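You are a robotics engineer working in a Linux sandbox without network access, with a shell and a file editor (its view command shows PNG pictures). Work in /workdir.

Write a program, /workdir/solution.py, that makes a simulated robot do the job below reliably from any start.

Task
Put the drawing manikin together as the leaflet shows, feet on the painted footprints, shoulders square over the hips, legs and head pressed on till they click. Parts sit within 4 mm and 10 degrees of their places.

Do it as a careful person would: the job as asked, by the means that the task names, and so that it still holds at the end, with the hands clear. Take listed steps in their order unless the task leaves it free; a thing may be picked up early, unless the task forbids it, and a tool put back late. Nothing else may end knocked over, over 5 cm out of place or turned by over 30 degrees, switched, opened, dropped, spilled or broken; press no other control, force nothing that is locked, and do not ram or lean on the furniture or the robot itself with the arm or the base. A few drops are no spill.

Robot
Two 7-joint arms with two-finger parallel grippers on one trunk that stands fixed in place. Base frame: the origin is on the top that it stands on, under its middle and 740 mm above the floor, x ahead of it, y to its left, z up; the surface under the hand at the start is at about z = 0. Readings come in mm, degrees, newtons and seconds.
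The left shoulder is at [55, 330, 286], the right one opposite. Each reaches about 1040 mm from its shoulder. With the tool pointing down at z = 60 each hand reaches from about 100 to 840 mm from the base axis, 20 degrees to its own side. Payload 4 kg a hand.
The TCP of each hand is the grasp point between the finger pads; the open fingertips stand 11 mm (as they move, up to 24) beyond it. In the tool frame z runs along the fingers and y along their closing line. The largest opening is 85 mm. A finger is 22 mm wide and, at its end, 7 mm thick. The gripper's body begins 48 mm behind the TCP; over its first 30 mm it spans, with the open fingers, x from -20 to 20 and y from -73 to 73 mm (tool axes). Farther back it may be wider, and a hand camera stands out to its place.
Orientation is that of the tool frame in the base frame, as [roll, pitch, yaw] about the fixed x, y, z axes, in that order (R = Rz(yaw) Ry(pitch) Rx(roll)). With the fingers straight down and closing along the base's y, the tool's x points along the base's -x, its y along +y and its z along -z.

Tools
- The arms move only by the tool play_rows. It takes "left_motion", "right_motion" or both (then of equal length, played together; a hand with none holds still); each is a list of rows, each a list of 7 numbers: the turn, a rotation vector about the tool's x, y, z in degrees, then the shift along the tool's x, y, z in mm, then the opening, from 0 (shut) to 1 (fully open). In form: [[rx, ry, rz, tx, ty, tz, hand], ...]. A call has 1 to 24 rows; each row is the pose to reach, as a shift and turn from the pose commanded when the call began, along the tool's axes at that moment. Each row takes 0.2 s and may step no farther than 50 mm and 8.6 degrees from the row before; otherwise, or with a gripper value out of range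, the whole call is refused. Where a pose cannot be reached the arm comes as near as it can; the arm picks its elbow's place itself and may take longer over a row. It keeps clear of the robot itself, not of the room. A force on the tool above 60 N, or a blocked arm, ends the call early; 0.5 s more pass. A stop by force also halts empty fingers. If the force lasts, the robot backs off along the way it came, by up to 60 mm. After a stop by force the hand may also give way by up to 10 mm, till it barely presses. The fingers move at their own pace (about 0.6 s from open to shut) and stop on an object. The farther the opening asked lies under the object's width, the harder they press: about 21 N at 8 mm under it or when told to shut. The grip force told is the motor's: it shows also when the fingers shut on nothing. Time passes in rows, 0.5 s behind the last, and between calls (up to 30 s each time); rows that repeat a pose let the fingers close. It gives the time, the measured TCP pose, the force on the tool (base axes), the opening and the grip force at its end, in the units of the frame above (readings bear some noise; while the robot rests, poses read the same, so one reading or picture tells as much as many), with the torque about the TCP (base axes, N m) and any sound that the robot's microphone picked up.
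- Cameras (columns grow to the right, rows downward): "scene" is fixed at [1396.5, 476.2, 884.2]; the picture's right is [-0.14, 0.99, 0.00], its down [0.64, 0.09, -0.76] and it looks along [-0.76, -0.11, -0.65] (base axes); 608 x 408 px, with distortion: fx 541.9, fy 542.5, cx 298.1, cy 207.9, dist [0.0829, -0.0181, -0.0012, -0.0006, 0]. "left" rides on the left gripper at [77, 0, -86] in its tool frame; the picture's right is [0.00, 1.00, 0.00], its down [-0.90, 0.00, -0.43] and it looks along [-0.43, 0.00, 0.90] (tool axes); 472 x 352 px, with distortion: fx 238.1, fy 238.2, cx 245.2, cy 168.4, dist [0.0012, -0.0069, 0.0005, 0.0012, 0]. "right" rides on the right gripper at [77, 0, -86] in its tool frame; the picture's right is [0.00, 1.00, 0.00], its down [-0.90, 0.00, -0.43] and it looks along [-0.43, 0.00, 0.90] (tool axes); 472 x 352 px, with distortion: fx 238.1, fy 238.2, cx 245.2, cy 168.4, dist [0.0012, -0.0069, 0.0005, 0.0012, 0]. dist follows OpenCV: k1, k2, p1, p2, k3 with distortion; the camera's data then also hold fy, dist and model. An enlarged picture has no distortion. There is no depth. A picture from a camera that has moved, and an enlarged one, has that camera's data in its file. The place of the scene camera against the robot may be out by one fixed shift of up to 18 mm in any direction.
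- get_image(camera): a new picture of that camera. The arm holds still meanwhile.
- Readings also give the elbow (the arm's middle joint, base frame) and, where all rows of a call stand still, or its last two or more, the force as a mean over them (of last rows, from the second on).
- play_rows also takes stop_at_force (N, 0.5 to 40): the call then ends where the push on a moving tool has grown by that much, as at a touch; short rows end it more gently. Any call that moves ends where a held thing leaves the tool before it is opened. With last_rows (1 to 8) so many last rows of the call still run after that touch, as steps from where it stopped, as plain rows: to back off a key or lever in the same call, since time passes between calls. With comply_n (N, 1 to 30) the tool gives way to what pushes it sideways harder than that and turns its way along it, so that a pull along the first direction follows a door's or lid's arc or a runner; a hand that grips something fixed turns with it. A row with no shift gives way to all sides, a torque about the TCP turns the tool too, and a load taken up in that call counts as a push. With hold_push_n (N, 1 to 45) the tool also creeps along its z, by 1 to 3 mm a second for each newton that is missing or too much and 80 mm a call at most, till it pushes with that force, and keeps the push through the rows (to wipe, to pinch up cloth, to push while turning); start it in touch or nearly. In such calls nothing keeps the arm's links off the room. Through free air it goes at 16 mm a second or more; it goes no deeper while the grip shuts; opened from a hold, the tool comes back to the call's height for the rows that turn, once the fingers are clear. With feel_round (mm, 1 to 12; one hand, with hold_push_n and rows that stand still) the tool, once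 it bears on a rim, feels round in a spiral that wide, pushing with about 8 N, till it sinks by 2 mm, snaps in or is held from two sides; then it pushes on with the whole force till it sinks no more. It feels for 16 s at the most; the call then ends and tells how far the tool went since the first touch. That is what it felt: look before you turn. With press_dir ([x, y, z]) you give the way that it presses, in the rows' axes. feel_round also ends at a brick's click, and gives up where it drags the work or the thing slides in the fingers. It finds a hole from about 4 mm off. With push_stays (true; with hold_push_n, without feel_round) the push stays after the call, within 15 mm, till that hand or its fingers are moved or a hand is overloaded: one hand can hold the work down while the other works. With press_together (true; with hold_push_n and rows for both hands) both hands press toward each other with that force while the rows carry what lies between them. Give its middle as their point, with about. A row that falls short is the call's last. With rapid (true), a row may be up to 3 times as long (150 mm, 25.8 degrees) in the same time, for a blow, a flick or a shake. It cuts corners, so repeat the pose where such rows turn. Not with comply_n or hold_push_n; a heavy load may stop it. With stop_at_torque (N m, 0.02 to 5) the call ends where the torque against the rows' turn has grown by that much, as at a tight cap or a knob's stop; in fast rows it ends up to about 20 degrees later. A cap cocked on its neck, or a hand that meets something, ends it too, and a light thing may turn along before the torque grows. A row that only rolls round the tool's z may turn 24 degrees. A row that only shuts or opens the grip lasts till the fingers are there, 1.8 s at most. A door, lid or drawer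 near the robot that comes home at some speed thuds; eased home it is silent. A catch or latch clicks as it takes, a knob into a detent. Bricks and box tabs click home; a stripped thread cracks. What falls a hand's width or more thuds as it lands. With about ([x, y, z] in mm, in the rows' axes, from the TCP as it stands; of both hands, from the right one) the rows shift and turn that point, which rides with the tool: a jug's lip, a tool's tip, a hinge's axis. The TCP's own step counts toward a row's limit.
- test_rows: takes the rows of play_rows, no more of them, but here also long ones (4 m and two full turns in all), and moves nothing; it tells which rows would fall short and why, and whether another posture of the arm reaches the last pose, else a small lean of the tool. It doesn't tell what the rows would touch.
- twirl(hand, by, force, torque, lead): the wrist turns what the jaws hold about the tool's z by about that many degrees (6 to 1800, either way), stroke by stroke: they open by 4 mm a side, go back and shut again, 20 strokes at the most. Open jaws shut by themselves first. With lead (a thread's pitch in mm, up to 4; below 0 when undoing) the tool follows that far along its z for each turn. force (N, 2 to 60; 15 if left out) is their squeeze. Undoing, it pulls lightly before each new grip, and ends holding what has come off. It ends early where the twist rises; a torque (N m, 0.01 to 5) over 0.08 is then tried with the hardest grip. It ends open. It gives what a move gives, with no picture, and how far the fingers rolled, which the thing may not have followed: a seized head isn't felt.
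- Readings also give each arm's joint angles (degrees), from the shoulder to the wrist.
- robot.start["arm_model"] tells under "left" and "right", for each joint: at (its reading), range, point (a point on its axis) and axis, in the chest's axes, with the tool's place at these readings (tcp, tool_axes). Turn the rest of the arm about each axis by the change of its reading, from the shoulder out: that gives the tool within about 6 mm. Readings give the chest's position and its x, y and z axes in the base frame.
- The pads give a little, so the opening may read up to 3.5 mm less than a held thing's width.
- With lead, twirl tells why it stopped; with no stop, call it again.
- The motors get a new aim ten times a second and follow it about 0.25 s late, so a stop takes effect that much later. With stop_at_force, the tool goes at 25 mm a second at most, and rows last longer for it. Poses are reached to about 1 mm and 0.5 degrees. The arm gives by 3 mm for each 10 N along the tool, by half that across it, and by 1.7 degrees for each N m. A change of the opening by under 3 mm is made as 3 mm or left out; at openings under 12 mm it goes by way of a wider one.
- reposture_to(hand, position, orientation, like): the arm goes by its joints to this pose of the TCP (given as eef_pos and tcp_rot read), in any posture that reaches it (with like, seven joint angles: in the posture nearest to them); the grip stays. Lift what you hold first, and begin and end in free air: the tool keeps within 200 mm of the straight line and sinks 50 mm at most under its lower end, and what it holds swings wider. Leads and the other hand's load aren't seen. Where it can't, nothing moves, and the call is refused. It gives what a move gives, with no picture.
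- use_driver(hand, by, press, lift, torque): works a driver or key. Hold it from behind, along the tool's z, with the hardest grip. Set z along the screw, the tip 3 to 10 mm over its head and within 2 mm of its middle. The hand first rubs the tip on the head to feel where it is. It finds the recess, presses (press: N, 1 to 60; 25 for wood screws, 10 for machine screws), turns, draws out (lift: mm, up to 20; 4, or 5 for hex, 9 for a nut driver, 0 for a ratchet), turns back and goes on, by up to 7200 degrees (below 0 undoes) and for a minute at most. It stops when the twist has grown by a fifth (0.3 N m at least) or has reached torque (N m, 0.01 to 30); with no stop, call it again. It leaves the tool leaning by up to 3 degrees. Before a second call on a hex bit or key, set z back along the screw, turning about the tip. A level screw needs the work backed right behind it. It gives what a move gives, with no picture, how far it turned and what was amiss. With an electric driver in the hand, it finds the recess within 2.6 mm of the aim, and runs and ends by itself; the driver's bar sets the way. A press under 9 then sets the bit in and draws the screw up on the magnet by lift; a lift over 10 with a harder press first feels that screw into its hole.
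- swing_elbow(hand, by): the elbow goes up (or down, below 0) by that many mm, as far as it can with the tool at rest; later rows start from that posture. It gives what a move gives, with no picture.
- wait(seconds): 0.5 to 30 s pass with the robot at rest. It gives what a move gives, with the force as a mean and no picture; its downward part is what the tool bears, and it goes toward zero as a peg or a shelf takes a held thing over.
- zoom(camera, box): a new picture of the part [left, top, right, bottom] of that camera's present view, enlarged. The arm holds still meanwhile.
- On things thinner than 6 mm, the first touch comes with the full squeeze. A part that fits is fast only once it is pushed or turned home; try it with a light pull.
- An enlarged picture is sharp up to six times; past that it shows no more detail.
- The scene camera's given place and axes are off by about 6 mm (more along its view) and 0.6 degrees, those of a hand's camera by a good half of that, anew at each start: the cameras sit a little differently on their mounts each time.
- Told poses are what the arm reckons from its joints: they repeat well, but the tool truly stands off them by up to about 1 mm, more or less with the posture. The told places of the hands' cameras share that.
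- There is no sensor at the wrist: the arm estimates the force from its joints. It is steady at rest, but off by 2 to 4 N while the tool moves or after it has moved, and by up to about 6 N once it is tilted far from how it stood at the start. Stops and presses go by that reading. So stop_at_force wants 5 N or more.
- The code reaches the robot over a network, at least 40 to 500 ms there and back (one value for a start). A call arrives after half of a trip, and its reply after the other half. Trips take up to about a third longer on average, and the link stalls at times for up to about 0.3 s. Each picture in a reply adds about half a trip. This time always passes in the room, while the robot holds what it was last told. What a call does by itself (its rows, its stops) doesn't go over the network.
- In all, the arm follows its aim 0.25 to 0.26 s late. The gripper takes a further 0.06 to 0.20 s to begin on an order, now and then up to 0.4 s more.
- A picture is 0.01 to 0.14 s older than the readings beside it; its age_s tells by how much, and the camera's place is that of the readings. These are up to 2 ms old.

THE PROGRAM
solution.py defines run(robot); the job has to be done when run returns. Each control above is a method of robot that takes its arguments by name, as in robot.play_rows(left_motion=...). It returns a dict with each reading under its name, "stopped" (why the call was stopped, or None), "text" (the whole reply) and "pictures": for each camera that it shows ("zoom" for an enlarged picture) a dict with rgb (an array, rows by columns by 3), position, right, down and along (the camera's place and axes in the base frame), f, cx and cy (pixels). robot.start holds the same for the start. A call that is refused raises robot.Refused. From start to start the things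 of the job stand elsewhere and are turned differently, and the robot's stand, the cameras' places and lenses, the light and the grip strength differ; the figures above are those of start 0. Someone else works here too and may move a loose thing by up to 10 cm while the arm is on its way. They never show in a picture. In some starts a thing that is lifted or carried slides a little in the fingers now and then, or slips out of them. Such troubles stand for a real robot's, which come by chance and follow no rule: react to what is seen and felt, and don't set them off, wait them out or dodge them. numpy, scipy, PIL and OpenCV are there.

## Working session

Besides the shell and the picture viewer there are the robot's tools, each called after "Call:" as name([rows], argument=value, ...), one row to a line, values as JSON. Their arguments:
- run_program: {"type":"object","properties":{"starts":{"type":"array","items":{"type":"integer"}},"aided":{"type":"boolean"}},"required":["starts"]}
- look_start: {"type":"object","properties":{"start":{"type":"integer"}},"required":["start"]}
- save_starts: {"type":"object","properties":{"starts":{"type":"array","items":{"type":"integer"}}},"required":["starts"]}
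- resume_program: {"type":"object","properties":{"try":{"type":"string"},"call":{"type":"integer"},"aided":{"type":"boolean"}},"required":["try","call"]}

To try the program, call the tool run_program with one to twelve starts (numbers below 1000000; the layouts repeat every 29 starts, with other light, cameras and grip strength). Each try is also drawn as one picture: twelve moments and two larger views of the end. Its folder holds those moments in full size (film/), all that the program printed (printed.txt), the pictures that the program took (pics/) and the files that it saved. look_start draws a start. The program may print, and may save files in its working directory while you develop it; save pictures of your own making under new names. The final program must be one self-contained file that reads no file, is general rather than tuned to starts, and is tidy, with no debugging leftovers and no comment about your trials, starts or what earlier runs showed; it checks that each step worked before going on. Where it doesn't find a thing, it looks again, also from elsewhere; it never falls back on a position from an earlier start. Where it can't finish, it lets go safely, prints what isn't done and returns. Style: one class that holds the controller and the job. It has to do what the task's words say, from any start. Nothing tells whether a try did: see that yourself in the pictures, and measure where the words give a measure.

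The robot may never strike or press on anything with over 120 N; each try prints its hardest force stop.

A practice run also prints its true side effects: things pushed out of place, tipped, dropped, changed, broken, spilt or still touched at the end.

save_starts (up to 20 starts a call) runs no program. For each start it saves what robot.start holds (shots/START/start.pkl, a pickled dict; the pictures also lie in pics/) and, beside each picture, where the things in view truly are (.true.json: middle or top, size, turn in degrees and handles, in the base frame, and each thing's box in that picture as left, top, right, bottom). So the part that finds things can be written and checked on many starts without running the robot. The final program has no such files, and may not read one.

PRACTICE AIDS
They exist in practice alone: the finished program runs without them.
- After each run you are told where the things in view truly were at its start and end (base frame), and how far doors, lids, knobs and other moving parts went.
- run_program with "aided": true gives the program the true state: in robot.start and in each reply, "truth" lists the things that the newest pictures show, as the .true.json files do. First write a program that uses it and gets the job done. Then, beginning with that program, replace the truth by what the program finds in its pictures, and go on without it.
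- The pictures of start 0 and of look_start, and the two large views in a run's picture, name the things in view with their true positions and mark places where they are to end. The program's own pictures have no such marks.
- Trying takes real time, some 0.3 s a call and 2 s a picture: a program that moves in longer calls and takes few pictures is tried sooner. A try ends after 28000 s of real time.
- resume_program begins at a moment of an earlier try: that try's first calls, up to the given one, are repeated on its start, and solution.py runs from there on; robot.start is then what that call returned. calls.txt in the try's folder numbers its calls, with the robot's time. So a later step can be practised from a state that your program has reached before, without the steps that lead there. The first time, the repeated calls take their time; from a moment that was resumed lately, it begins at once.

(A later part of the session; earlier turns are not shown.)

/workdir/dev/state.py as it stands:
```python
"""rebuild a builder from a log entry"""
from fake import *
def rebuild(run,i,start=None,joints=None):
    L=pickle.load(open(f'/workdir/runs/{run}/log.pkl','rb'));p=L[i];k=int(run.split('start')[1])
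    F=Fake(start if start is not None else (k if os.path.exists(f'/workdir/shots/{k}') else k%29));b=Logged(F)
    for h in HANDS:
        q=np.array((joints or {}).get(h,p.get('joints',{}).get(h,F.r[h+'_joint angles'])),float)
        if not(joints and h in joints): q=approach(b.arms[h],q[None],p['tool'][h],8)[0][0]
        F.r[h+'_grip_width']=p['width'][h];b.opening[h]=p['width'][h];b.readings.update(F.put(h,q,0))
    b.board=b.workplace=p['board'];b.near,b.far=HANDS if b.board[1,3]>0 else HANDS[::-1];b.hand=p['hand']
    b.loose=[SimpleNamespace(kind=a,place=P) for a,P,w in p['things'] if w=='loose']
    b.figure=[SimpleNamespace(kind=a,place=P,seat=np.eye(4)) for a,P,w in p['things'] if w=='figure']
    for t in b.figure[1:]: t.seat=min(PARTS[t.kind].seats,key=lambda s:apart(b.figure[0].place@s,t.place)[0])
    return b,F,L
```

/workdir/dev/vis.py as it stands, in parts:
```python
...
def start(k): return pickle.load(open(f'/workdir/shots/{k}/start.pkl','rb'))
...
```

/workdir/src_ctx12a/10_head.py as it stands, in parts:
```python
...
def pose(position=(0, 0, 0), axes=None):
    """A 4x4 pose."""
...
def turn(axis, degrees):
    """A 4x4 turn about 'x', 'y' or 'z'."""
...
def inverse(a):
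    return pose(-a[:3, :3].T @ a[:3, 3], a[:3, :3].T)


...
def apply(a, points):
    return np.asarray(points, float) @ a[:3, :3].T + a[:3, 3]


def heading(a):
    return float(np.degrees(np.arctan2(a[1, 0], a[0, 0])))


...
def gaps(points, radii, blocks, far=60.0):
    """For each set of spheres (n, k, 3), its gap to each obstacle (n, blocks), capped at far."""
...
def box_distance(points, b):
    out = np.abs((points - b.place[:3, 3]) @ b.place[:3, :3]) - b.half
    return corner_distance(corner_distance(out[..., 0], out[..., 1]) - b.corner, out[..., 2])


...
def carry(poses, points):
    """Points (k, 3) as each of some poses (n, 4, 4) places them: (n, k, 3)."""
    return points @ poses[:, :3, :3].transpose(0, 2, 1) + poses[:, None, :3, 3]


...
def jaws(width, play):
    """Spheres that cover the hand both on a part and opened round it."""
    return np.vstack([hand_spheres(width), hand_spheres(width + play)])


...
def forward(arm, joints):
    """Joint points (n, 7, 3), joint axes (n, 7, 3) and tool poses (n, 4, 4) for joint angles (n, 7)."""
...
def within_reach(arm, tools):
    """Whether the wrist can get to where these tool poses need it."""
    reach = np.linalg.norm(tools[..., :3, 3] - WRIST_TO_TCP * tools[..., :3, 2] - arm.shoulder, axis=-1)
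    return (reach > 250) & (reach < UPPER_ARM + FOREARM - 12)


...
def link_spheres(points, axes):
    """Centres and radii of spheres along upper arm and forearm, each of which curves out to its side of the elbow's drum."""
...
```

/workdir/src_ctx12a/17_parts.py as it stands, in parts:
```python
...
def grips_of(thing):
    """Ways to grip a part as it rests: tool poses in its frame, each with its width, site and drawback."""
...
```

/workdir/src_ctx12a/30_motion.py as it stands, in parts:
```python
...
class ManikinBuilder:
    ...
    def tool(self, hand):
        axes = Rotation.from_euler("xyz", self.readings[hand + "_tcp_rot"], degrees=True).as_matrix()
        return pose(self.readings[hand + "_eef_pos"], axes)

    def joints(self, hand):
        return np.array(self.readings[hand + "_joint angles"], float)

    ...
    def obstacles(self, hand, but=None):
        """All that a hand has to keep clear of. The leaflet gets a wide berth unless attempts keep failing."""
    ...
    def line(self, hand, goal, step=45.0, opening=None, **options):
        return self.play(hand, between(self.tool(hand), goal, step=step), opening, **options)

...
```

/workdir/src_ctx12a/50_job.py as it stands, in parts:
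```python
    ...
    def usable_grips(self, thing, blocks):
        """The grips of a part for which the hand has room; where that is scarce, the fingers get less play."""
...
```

```bash
cd /workdir; sed -n 365,420p runs/038_start1/detail.txt | cut -c1-420; cat > dev/t1.py <<'EOF'
from state import *
b,F,L=rebuild('038_start6',159)
for t in b.loose+b.figure: print(t.kind,apply(inverse(b.board),t.place[:3,3]))
print('shoulder',apply(inverse(b.board),b.arms[b.near].shoulder),apply(inverse(b.board),b.arms[b.far].shoulder))
th=[t for t in b.loose if t.kind=='head'][0]
for h in (b.near,b.far):
    b.hand=h
    blocks=b.obstacles(h,but=th)
    g=grips_of(th);picks=np.array([th.place@x.tool for x in g]);print(h,len(g),'reach',within_reach(b.arms[h],picks).sum())
    u=b.usable_grips(th,blocks);print('usable',len(u))
    w=27
    G=gaps(carry(picks,jaws(w,7)[:,:3]),jaws(w,7)[:,3],blocks,5.0)
    print([(i,int((G[:,i]<0.4).sum())) for i in range(len(blocks)) if (G[:,i]<0.4).any()],len(blocks))
    for i in range(len(blocks)):
        if (G[:,i]<0.4).any(): print(i,apply(inverse(b.board),blocks[i].place[:3,3]),blocks[i].half,blocks[i].corner)
    print('best',np.sort(G.min(1))[::-1][:10])
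EOF
cd dev; OMP_NUM_THREADS=1 python3 t1.py
```

```text
 902.6 repo r 0  [ 397.1 -250.8  440.2] q [-101  -25 -144   96   51   99   58] F [ 1.7 -2.8 -2.3] w 26.4 35.3 
 904.1 play r 4  [ 397.4 -251.3  341.9] q [-103  -34 -145  104   46   88   46] F [ 1.9 -3.2 -2. ] w 26.4 35.8 
 908.2 play r 4  [ 397.2 -251.2  440.6] q [-101  -26 -143   96   51   99   58] F [ 0.9 -3.6 -0.7] w 26.4 35.8 
 909.0 repo r 0  [ 397.1 -251.3  440.2] q [-101  -26 -143   97   52   99   58] F [ 0.4 -1.6 -0.5] w 26.4 36.1 
 910.5 play r 4  [ 397.5 -250.   341.7] q [-103  -34 -146  104   46   88   46] F [ 2.5 -2.9 -2.2] w 26.4 35.5 
 914.6 play r 4  [ 396.9 -249.7  440.2] q [-102  -26 -144   96   51   99   58] F [ 1.4 -2.7 -0.8] w 26.4 35.7 
 915.5 repo r 0  [ 396.9 -250.9  440. ] q [-101  -26 -144   96   51   99   58] F [ 1.9 -3.  -1.7] w 26.4 36.0 
 916.9 play r 4  [ 397.9 -250.7  341.8] q [-103  -34 -145  104   46   88   46] F [ 2.1 -2.8 -1.7] w 26.4 35.5 
 921.0 play r 4  [ 397.  -250.9  440.4] q [-101  -26 -144   96   51   99   58] F [ 2.1 -3.1 -2. ] w 26.4 36.3 
 921.8 repo r 0  [ 397.  -250.9  440.4] q [-101  -26 -144   96   51   99   58] F [ 2.  -3.4 -2.1] w 26.4 36.1 
 923.2 play r 4  [ 397.7 -250.6  341.3] q [-103  -34 -145  104   46   88   46] F [ 2.7 -2.9 -1.9] w 26.4 36.0 
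Trying again: the arm finds no way there.
 931.9 play r 4  [ 397.2 -250.5  440.9] q [-101  -26 -143   96   51   99   58] F [ 1.5 -2.6 -1.8] w 26.4 35.8 
 934.7 repo r 0  [ 334.5 -174.2  277.5] q [ -94  -27 -130   98   13   82   54] F [ 0.  -1.4 -0.2] w 26.4 35.5 
 937.3 repo r 0  [308.  -12.8 219.6] q [ -95  -25 -129  101  -21   65   43] F [-0.5 -2.4 -0.1] w 26.4 35.8 
 939.4 repo r 0  [346.7 -45.3 241.3] q [ -65  -28 -100  112  -14   46   31] F [ 0.3  0.3 -1.1] w 26.4 35.8 
 941.5 repo r 0  [363.5 -57.5 323.6] q [-35 -31 -73 122  -6  28  18] F [-0.1  1.2 -2.4] w 26.4 35.9 
 944.0 repo r 0  [ 314.9 -136.8  360.1] q [ -2 -28 -36 123  -2  45   4] F [-0.4  0.7 -0.5] w 26.4 35.5 
 946.4 repo r 0  [ 266.1 -209.2  334.7] q [ 30 -26   0 123   0  62  -8] F [ 0.7  0.4 -1.6] w 26.4 36.0 
 949.1 repo r 0  [ 141.2 -227.3  291.9] q [ 73 -26  11 127   5  78 -23] F [-1.7 -1.8  0.4] w 26.4 36.3 
 951.4 repo r 0  [ 192.7 -246.7  291.9] q [ 75 -27  42 125   2  77 -26] F [-1.8 -2.1  1. ] w 26.4 36.3 
 953.7 repo r 0  [ 236.5 -290.2  269.1] q [ 84 -30  77 123   2  76 -32] F [-3.8 -2.   0.2] w 26.4 35.9 
 955.8 repo r 0  [ 287.3 -255.6  313.8] q [ 93 -31 106 119 -21  78 -40] F [-0.7 -1.6  1.2] w 26.4 36.0 
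 957.8 repo r 0  [ 400.7 -298.9  341.9] q [ 99 -36 129 115 -43  78 -50] F [-0.3  1.1 -1.8] w 26.4 35.9 
       fit measure_seat 141 ['chest', 'neck'] [-2.8  2.9  0.4] [0.1 0.  9.6] 0.72
 963.5 play r 3  [ 358.  -294.2  326.9] q [101 -38 130 115 -36  83 -49] F [-0.6 -0.1 -0.5] w 26.4 36.0 
       fit measure_seat 143 ['chest', 'neck'] [ 2.6 -2.4 -0.7] [-0.1  0.  -7. ] 0.66
       fit measure_seat 143 ['chest', 'neck'] [ 0.1 -0.   0. ] [-0.   0.  -0.4] 0.76
 971.9 play r 6 {'stop_at_force': 8} [ 356.2 -293.9  302.6] q [ 97 -38 131 122 -38  75 -45] F [0.2 1.  0.3] w 26.4 35.9 ['the right upper arm leant on something, up to 4 N']
 973.3 play r 8 {'stop_at_force': 7} [ 356.2 -293.1  301.4] q [ 97 -38 131 122 -38  75 -44] F [-0.1  0.7  0.3] w 26.4 35.8 ['the right upper arm leant on something, up to 30 N', "stopped in row 4 (right hand): the force on the tool changed by as much as was asked; the commanded pose now lies on the row's line, as far along as the tool got"]
 980.9 play r 2 {'hold_push_n': 11, 'feel_round': 4} [ 354.8 -294.1  301.7] q [ 96 -38 130 122 -37  75 -45] F [ 0.9 -0.7  0.1] w 26.4 36.2 ['the right tool went since the first touch: [-1.5, -0.9, 0.2]', 'the right upper arm leant on something, up to 71 N', 'hardest press of base, trunk or arm so far: 70 N', 'stops so far: 1', 'stopped in row 2 (right hand): the arm was blocked (upper arm on something outside); the c
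 983.8 play r 19 {'hold_push_n': 11} [ 354.3 -292.3  301.7] q [ 96 -38 129 122 -36  74 -45] F [0.3 0.3 1.7] w 26.4 34.9 ['the right upper arm leant on something, up to 63 N', 'hardest press of base, trunk or arm so far: 70 N', 'stops so far: 2', 'stopped in row 12 (right hand): the arm was blocked (upper arm on something outside); the commanded pose is now the measured one']
 985.0 play r 3  [ 356.3 -295.7  324.2] q [ 94 -36 127 121 -39  78 -48] F [ 0.2  1.4 -0.1] w 26.4 35.5 ['the right upper arm leant on something, up to 22 N', 'hardest press of base, trunk or arm so far: 70 N', 'stops so far: 2']
Trying again: the head doesn't go onto its seat.
 990.4 play r 16  [ 467.  -326.6  274.9] q [105 -41 104 102   0  62  23] F [0.  0.7 0.7] w 26.4 35.5 ['the right upper arm leant on something, up to 14 N', 'hardest press of base, trunk or arm so far: 70 N', 'stops so far: 2']
 994.0 play r 15  [ 522.3 -341.7   67.1] q [125 -60 115 105  43  47  54] F [-2.5 -0.2  0.1] w 26.4 35.9 ['hardest press of base, trunk or arm so far: 70 N', 'stops so far: 2']
 996.9 play r 11 {'stop_at_force': 6} [ 521.9 -344.9   37. ] q [126 -62 118 105  46  44  54] F [-0.7  0.2  0.7] w 26.4 36.2 ['hardest press of base, trunk or arm so far: 70 N', 'stops so far: 2']
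 997.9 play r 1  [ 521.9 -344.9   36.9] q [126 -62 118 105  46  44  54] F [-0.8  0.3  0.1] w 33.5 0.1 ['hardest press of base, trunk or arm so far: 70 N', 'stops so far: 2']
 999.4 play r 4  [ 519.3 -364.7   88.8] q [122 -58 114 103  40  50  58] F [-1.2 -0.8  0.9] w 34.1 0.2 ['hardest press of base, trunk or arm so far: 70 N', 'stops so far: 2']
===== grip head 12 ('cost', 172, 'width', 27, 'at', array([-13.6,  -1.6,  26.9]), 'z', array([ 0.9,  0.1, -0.5]), 'y', array([-0.1,  1. ,  0. ]), 'tilt', 36) 3.8
1012.1 play r 4  [ 518.5 -363.3  189.5] q [118 -51 104  97  32  63  60] F [-0.3  0.3 -0.4] w 34.1 0.1 ['hardest press of base, trunk or arm so far: 70 N', 'stops so far: 2']
1014.6 repo r 0  [ 466.8 -396.   250. ] q [104 -41 113  98   1  66  94] F [-0.4  1.2  0.9] w 33.5 0.0 ['hardest press of base, trunk or arm so far: 70 N', 'stops so far: 2']
1016.5 play r 6  [ 468.  -395.3  108.1] q [110 -54 123 106  11  48  96] F [-1.1  1.2  0.5] w 34.1 0.0 ['hardest press of base, trunk or arm so far: 70 N', 'stops so far: 2']
1017.7 play r 2  [ 468.2 -395.4  108. ] q [110 -54 123 106  11  48  96] F [-1.4  1.1  0.5] w 40.8 0.1 ['hardest press of base, trunk or arm so far: 70 N', 'stops so far: 2']
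       identify 145 [-160.  -40.   24.] ['head'] -> ('head', array([-156.8,  -43. ,   23.6]), [0.92, -0.37, 0.13], 1.96) 3.4
       identify 146 [-197.  -67.   20.] [] -> None 0.4
       fit confirm 147 ['head'] [-0.1 -0.2  0.5] [ 0.1 -0.1  0.3] 0.95
===== grip head 12 ('cost', 159, 'width', 27, 'at', array([ 7.6, -9.8, 22.3]), 'z', array([-0.6,  0.8, -0.3]), 'y', array([0.8, 0.6, 0. ]), 'tilt', 7) 3.0
1027.7 play r 7  [ 523.4 -329.3  106. ] q [160 -40 146  99  35  55  49] F [-1.8 -2.1 -0.8] w 40.8 0.0 ['hardest press of base, trunk or arm so far: 70 N', 'stops so far: 2']
       fit confirm 148 ['head'] [ 0.1 -0.1  0.3] [-0.8  0.1 -0.7] 0.73
1034.3 play r 15 {'stop_at_force': 9} [ 522.4 -338.2   37.1] q [157 -49 141 102  50  51  36] F [-1.4 -2.7  0.3] w 40.8 0.1 ['hardest press of base, trunk or arm so far: 70 N', 'stops so far: 2']
1035.4 play r 1  [ 522.7 -338.2   37.4] q [157 -49 141 102  50  51  36] F [-2.1 -3.2  0.6] w 26.4 35.8 ['hardest press of base, trunk or arm so far: 70 N', 'stops so far: 2']
1040.0 play r 20 {'stop_at_force': 7} [ 522.7 -338.5   73.2] q [156 -46 138 101  46  55  39] F [-0.8 -0.9  0.1] w 26.4 36.0 ['hardest press of base, trunk or arm so far: 70 N', 'stops so far: 2']
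1045.8 play r 8  [ 522.2 -338.7  309.9] q [150 -30 127  79  30  87  56] F [ 0.6 -1.9  0.6] w 26.4 35.6 ['hardest press of base, trunk or arm so far: 70 N', 'stops so far: 2']
1048.1 repo r 0  [ 404.1 -301.8  315.4] q [129 -37 117  85   2  97  81] F [-0.7 -2.8  1.3] w 26.4 35.6 ['hardest press of base, trunk or arm so far: 70 N', 'stops so far: 2']
1050.6 repo r 0  [ 362.9 -289.6  439.6] q [111 -43 114  90 -30 104 110] F [-1.1 -0.6  0.4] w 26.4 35.9 ['hardest press of base, trunk or arm so far: 70 N', 'stops so far: 2']
rack [250.  80.  10.]
leaflet [-96.  209.7   0. ]
head [186.5  88.6  20.2]
plinth [-1.8 28.9  8.9]
leg [-14.4  29.1  29.6]
leg [13.6 29.  29.7]
hips [ -1.6  28.5 158. ]
ball [ -1.6  28.4 188.1]
chest [ -2.2  28.1 207.1]
arm [ 17.1  27.8 258. ]
arm [-21.1  28.2 258.2]
neck [ -2.   28.  258.1]
shoulder [274.6 273.8 285.6] [ 738.  -196.2  285.6]
right 1440 reach 606
usable 0
[(8, 114), (17, 762), (18, 909), (19, 89)] 57
8 [   0.    0. -250.] [2000. 2000.  250.] 0.0
17 [0. 0. 5.] [380. 150.   5.] 0.0
18 [250.   80.   72.5] [26.2 12.1 62.5] 0.8953398365805569
19 [-100.   286.1  129.6] [222.  20. 161.] 0.0
best [5. 5. 5. 5. 5. 5. 5. 5. 5. 5.]
left 1440 reach 1078
usable 17
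[(2, 443), (3, 202), (5, 678), (6, 824), (7, 850), (8, 114), (17, 762), (18, 909), (19, 89)] 57
2 [279.7 275.7 142.8] [  0.    0.  197.8] 70
3 [313.2 200.4 479.3] [  0.    0.  265.5] 70
5 [211.4 -26.8 348.8] [  0.    0.  139.8] 70
6 [211.4 -25.8 136.1] [22. 75. 38.] 0.0
7 [189.6 -28.9 241.1] [52. 40. 69.] 40
8 [   0.    0. -250.] [2000. 2000.  250.] 0.0
17 [0. 0. 5.] [380. 150.   5.] 0.0
18 [250.   80.   72.5] [26.2 12.1 62.5] 0.8953398365805569
19 [-100.   286.1  129.6] [222.  20. 161.] 0.0
best [5.  5.  5.  5.  5.  4.9 4.8 4.7 4.6 4.5]
```

View /workdir/runs/038_start6/film.png

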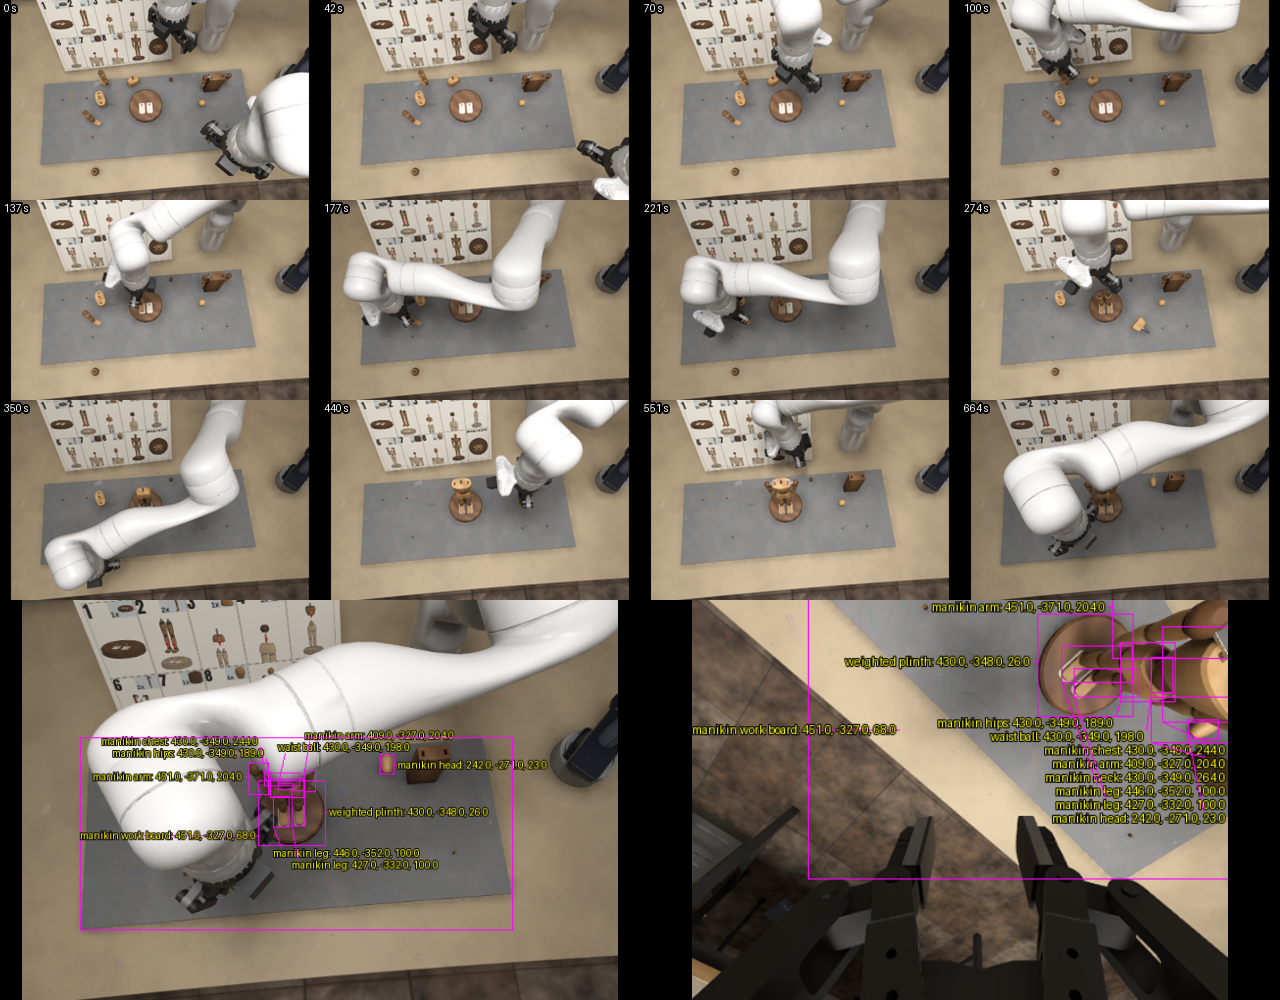

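```bash
cd /workdir/dev; cat > t2.py <<'EOF'
from state import *
for run,i,q in (('038_start1',143,[97,-38,131,122,-38,75,-45]),):
    b,F,L=rebuild(run,i)
    print(b.joints('right'),b.tool('right')[:3,3])
    q=np.array(q,float)
    for t in b.loose+b.figure: print(t.kind,apply(inverse(b.board),t.place[:3,3]),heading(inverse(b.board)@t.place))
    blocks=b.obstacles('right')
    P,A,T=forward(b.arms['right'],q[None]);c,r=link_spheres(P,A)
    print('elbow',P[0,3],apply(inverse(b.board),P[0,3]),'wrist',apply(inverse(b.board),P[0,5]),'shoulder',apply(inverse(b.board),P[0,1]),'tool',T[0,:3,3])
    for k,bl in enumerate(blocks):
        d=box_distance(c[0],bl)-r
        if d.min()<90: print(k,apply(inverse(b.board),bl.place[:3,3]),bl.half,'gap',d.min().round(1),'sphere',d.argmin(),apply(inverse(b.board),c[0,d.argmin()]))
    print('left',b.joints('left'),b.tool('left')[:3,3])
EOF
OMP_NUM_THREADS=1 python3 t2.py
```

```text
[100.7 -38.  129.8 115.  -35.5  82.7 -48.8] [ 358.  -294.2  326.9]
rack [250.  80.  10.] -1.473616227005748e-14
leaflet [-97. 203.   0.] 2.0000000000000013
plinth [-0.1 31.5  9.8] -0.34984053821468336
leg [-12.3  28.6  31.1] 0.07123860484936843
leg [15.7 28.5 31. ] -0.04447159159447198
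hips [  2.7  28.8 158.6] -0.54386811354198
ball [  2.5  28.9 188.7] -0.54386811354198
chest [  0.1  31.3 207.7] 6.9616822591202485
arm [ 18.8  33.7 258.8] 7.586036061160006
arm [-19.1  29.  258.6] -173.20939932531942
neck [ -0.2  31.4 258.7] 6.9616822591202485
elbow [ 107.1 -581.6  620.3] [-33.4 421.6 620.3] wrist [-185.1  279.4  384.4] shoulder [173.9 272.2 285.7] tool [ 357.1 -292.3  302.2]
9 [   0.  1015.5 1000. ] [2000.   484.5 1000. ] gap 33.5 sphere 21 [-27.8 481.5 623.5]
10 [   0.   895.  1368.5] [2000.   605.   631.5] gap 50.1 sphere 29 [-21.4 391.4 670.9]
11 [-200.  1008.   452.5] [320.  492.   42.5] gap 69.5 sphere 35 [-10.2 424.2 569.8]
15 [-200.   488.5  457. ] [ 0.   0.  42.1] gap 81.5 sphere 14 [-109.2  350.5  502.3]
16 [  0.  488.5 457. ] [ 0.   0.  42.1] gap 30.3 sphere 36 [ 12.5 400.2 538.3]
19 [-99.7 279.5 129.6] [222.  20. 161.] gap 19.4 sphere 1 [163.8 309.  325.8]
left [-51.9  18.9 -79.   95.7  18.9  80.9 150.5] [400.4 280.1 329.6]
```

View /workdir/runs/038_start1/film.png

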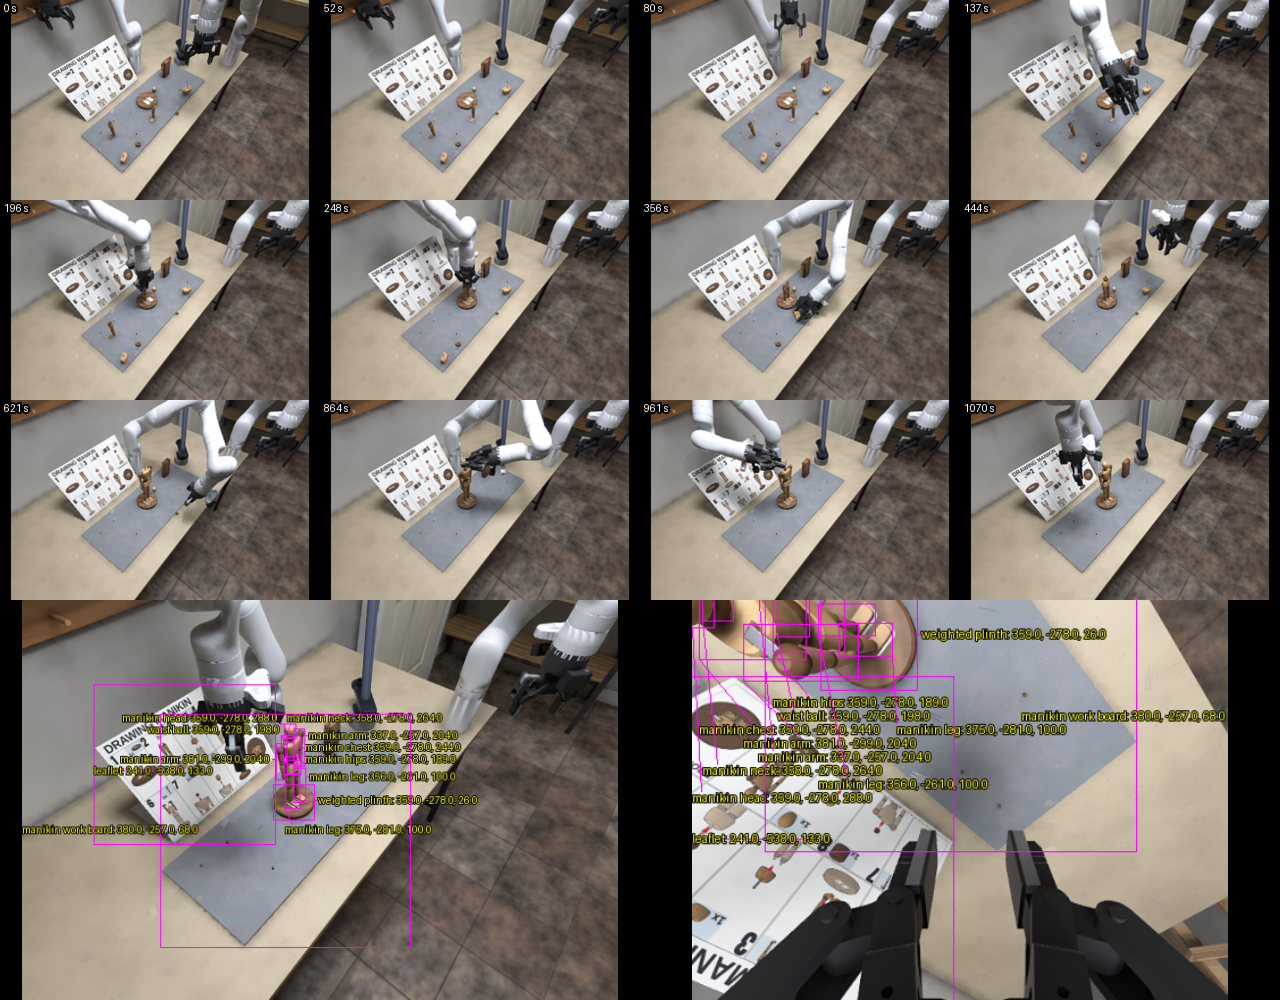

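```bash
cd /workdir/dev; ls ../runs/038_start1/film; cat > t3.py <<'EOF'
from state import *
import cv2,json,glob
def draw(img,proj,W):
    for x in (-600,-400,-200,0,200):
        a,b=proj(apply(W,[(x,530,450),(x,447,464)]))
        if a is not None: cv2.line(img,tuple(int(v) for v in a),tuple(int(v) for v in b),(0,255,0),1)
    for P,Q in (((-520,516,410),(120,516,410)),((-520,516,495),(120,516,495)),((120,516,410),(120,516,495)),((-900,531,0),(900,531,0)),((-900,-250,0),(900,-250,0))):
        pts=proj(apply(W,np.linspace(P,Q,30)))
        cv2.polylines(img,[pts.astype(np.int32)],False,(0,0,255),1)
out=[]
for k in map(int,sys.argv[1:]):
    S=pickle.load(open(f'/workdir/shots/{k}/start.pkl','rb'));p=S['pictures']['scene']
    T=json.load(open(glob.glob(f'/workdir/shots/{k}/pics/*scene.true.json')[0]));T=T if isinstance(T,list) else T['things']
    bd=[t for t in T if t['name'].endswith('board')][0];W=pose([*bd['centre'][:2],0])@turn('z',bd['yaw'])
    R=np.array([p['right'],p['down'],p['along']]);s=2
    def proj(P):
        L=(np.array(P)-p['position'])@R.T
        return s*cv2.projectPoints(L,np.zeros(3),np.zeros(3),np.array([[p['f'],0,p['cx']],[0,p['f'],p['cy']],[0,0,1]]),np.array(p.get('dist',[0]*5),float))[0][:,0]
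    img=cv2.resize(np.ascontiguousarray(p['rgb'][...,::-1]),None,fx=s,fy=s,interpolation=cv2.INTER_CUBIC);draw(img,proj,W);out.append(cv2.resize(img,(960,644)))
    print(k,bd['centre'],bd['yaw'],p['position'])
cv2.imwrite('/tmp/a.png',np.vstack([np.hstack(out[i:i+2]) for i in range(0,len(out),2)]))
EOF
ls ../shots | tr '\n' ' '; python3 t3.py 1 4 59 62
```

```text
00_0s.png
01_52s.png
02_80s.png
03_137s.png
04_196s.png
05_248s.png
06_356s.png
07_444s.png
08_621s.png
09_864s.png
10_961s.png
11_1070s.png
0 1 10 1000 11 12 121 13 134 14 145 15 16 165 17 179 18 183 19 198 199 2 20 2001 2002 2003 2004 2005 2006 2007 2008 2009 2010 2011 2012 2013 2014 2015 2016 2017 2018 2019 2020 2021 2022 2023 2024 2025 2026 2027 2028 2029 2030 2031 2032 2033 2034 2035 2036 2037 2038 2039 2040 2041 2042 2043 2044 2045 2046 2047 2048 2049 2050 2051 2052 2053 2054 2055 2056 2057 2058 21 22 23 24 25 26 27 28 29 3 30 31 39 4 5 500000 58 59 6 60 61 62 63 64 65 66 67 68 69 7 70 71 72 73 74 75 76 77 8 88 9 1 [380.0, -257.0, 68.0] 135.0 [1021.7 -294.9  855.2]
4 [380.0, -257.0, 68.0] 135.0 [ 705.7 -214.1  989.3]
59 [380.0, -257.0, 68.0] 135.0 [1380.2 -358.6 1477.9]
62 [380.0, -257.0, 68.0] 135.0 [ 739.6 -118.1 1033. ]
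```

View /tmp/a.png

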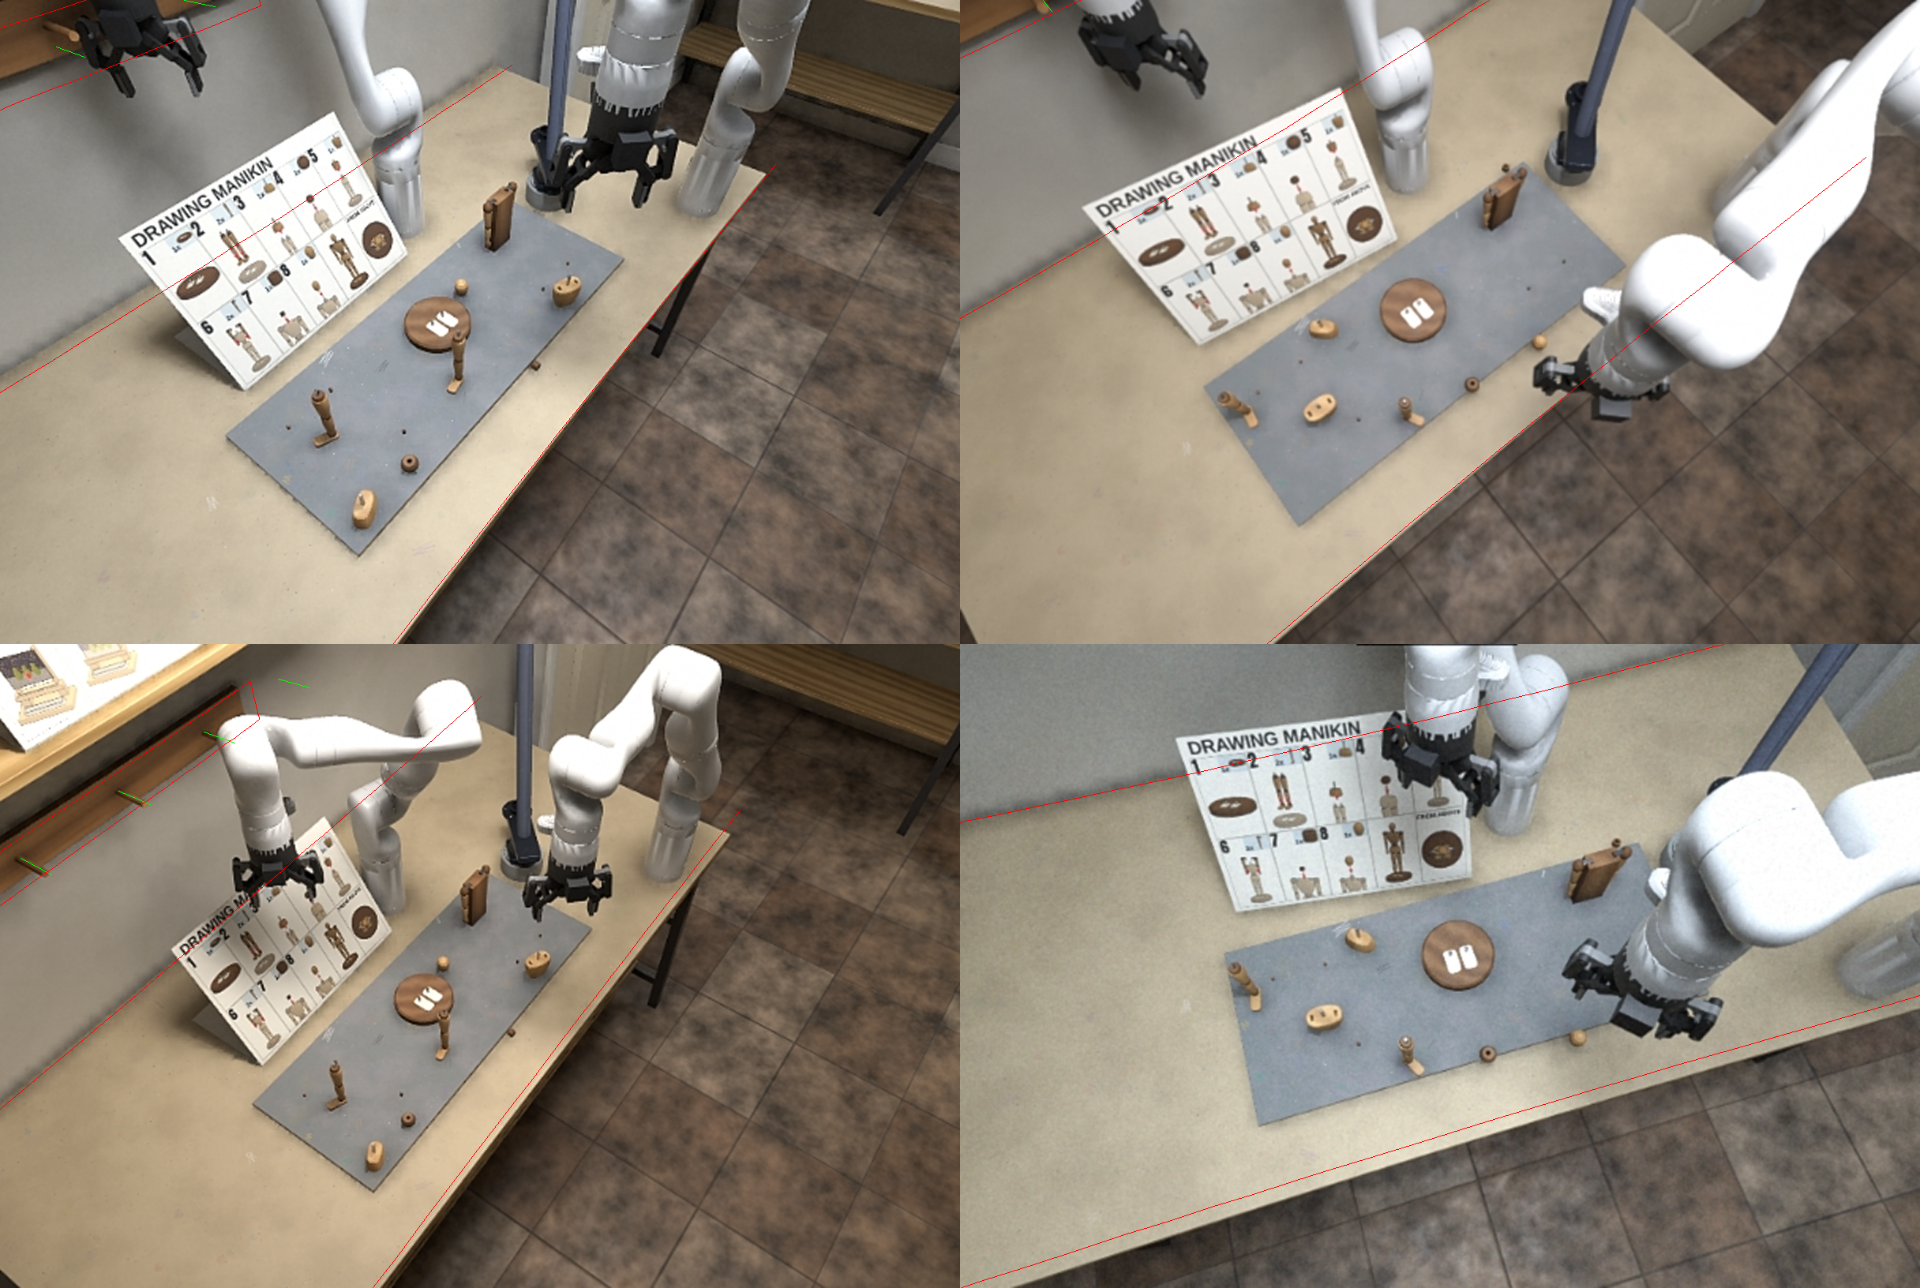

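```bash
cd /workdir/dev; cat show.py; ls ../runs | grep -E '^00[689]'; python3 show.py ../runs/009_start18/log.pkl 0-7 4 1 2>&1 | tail -3
```

```text
import sys,pickle,numpy as np,cv2
def sheet(ims,cols,path='/tmp/a.png',scale=1):
    h=max(i.shape[0] for i in ims);w=max(i.shape[1] for i in ims);rows=(len(ims)+cols-1)//cols
    W=np.zeros((h*rows,w*cols,3),np.uint8)
    for k,i in enumerate(ims): W[(k//cols)*h:(k//cols)*h+i.shape[0],(k%cols)*w:(k%cols)*w+i.shape[1]]=i
    if scale!=1: W=cv2.resize(W,None,fx=scale,fy=scale,interpolation=cv2.INTER_AREA if scale<1 else cv2.INTER_CUBIC)
    cv2.imwrite(path,W[...,::-1])
if __name__=='__main__':
    L=pickle.load(open(sys.argv[1],'rb'));idx=eval(sys.argv[2]) if len(sys.argv)>2 and sys.argv[2]!='-' else range(len(L))
    ims=[]
    for i in idx:
        im=L[i]['rgb'].copy();cv2.putText(im,f"{i} {L[i].get('tag','')}",(3,14),0,.5,(255,0,255),1);ims.append(im)
    sheet(ims,int(sys.argv[3]) if len(sys.argv)>3 else 3,scale=float(sys.argv[4]) if len(sys.argv)>4 else 1)
006_start6
008_start6
009_start18
    for i in idx:
             ^^^
TypeError: 'int' object is not iterable
```

```bash
cd /workdir/dev; python3 show.py ../runs/009_start18/log.pkl 'range(8)' 4 1 2>&1 | tail -3
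```

```text
(no output)
```

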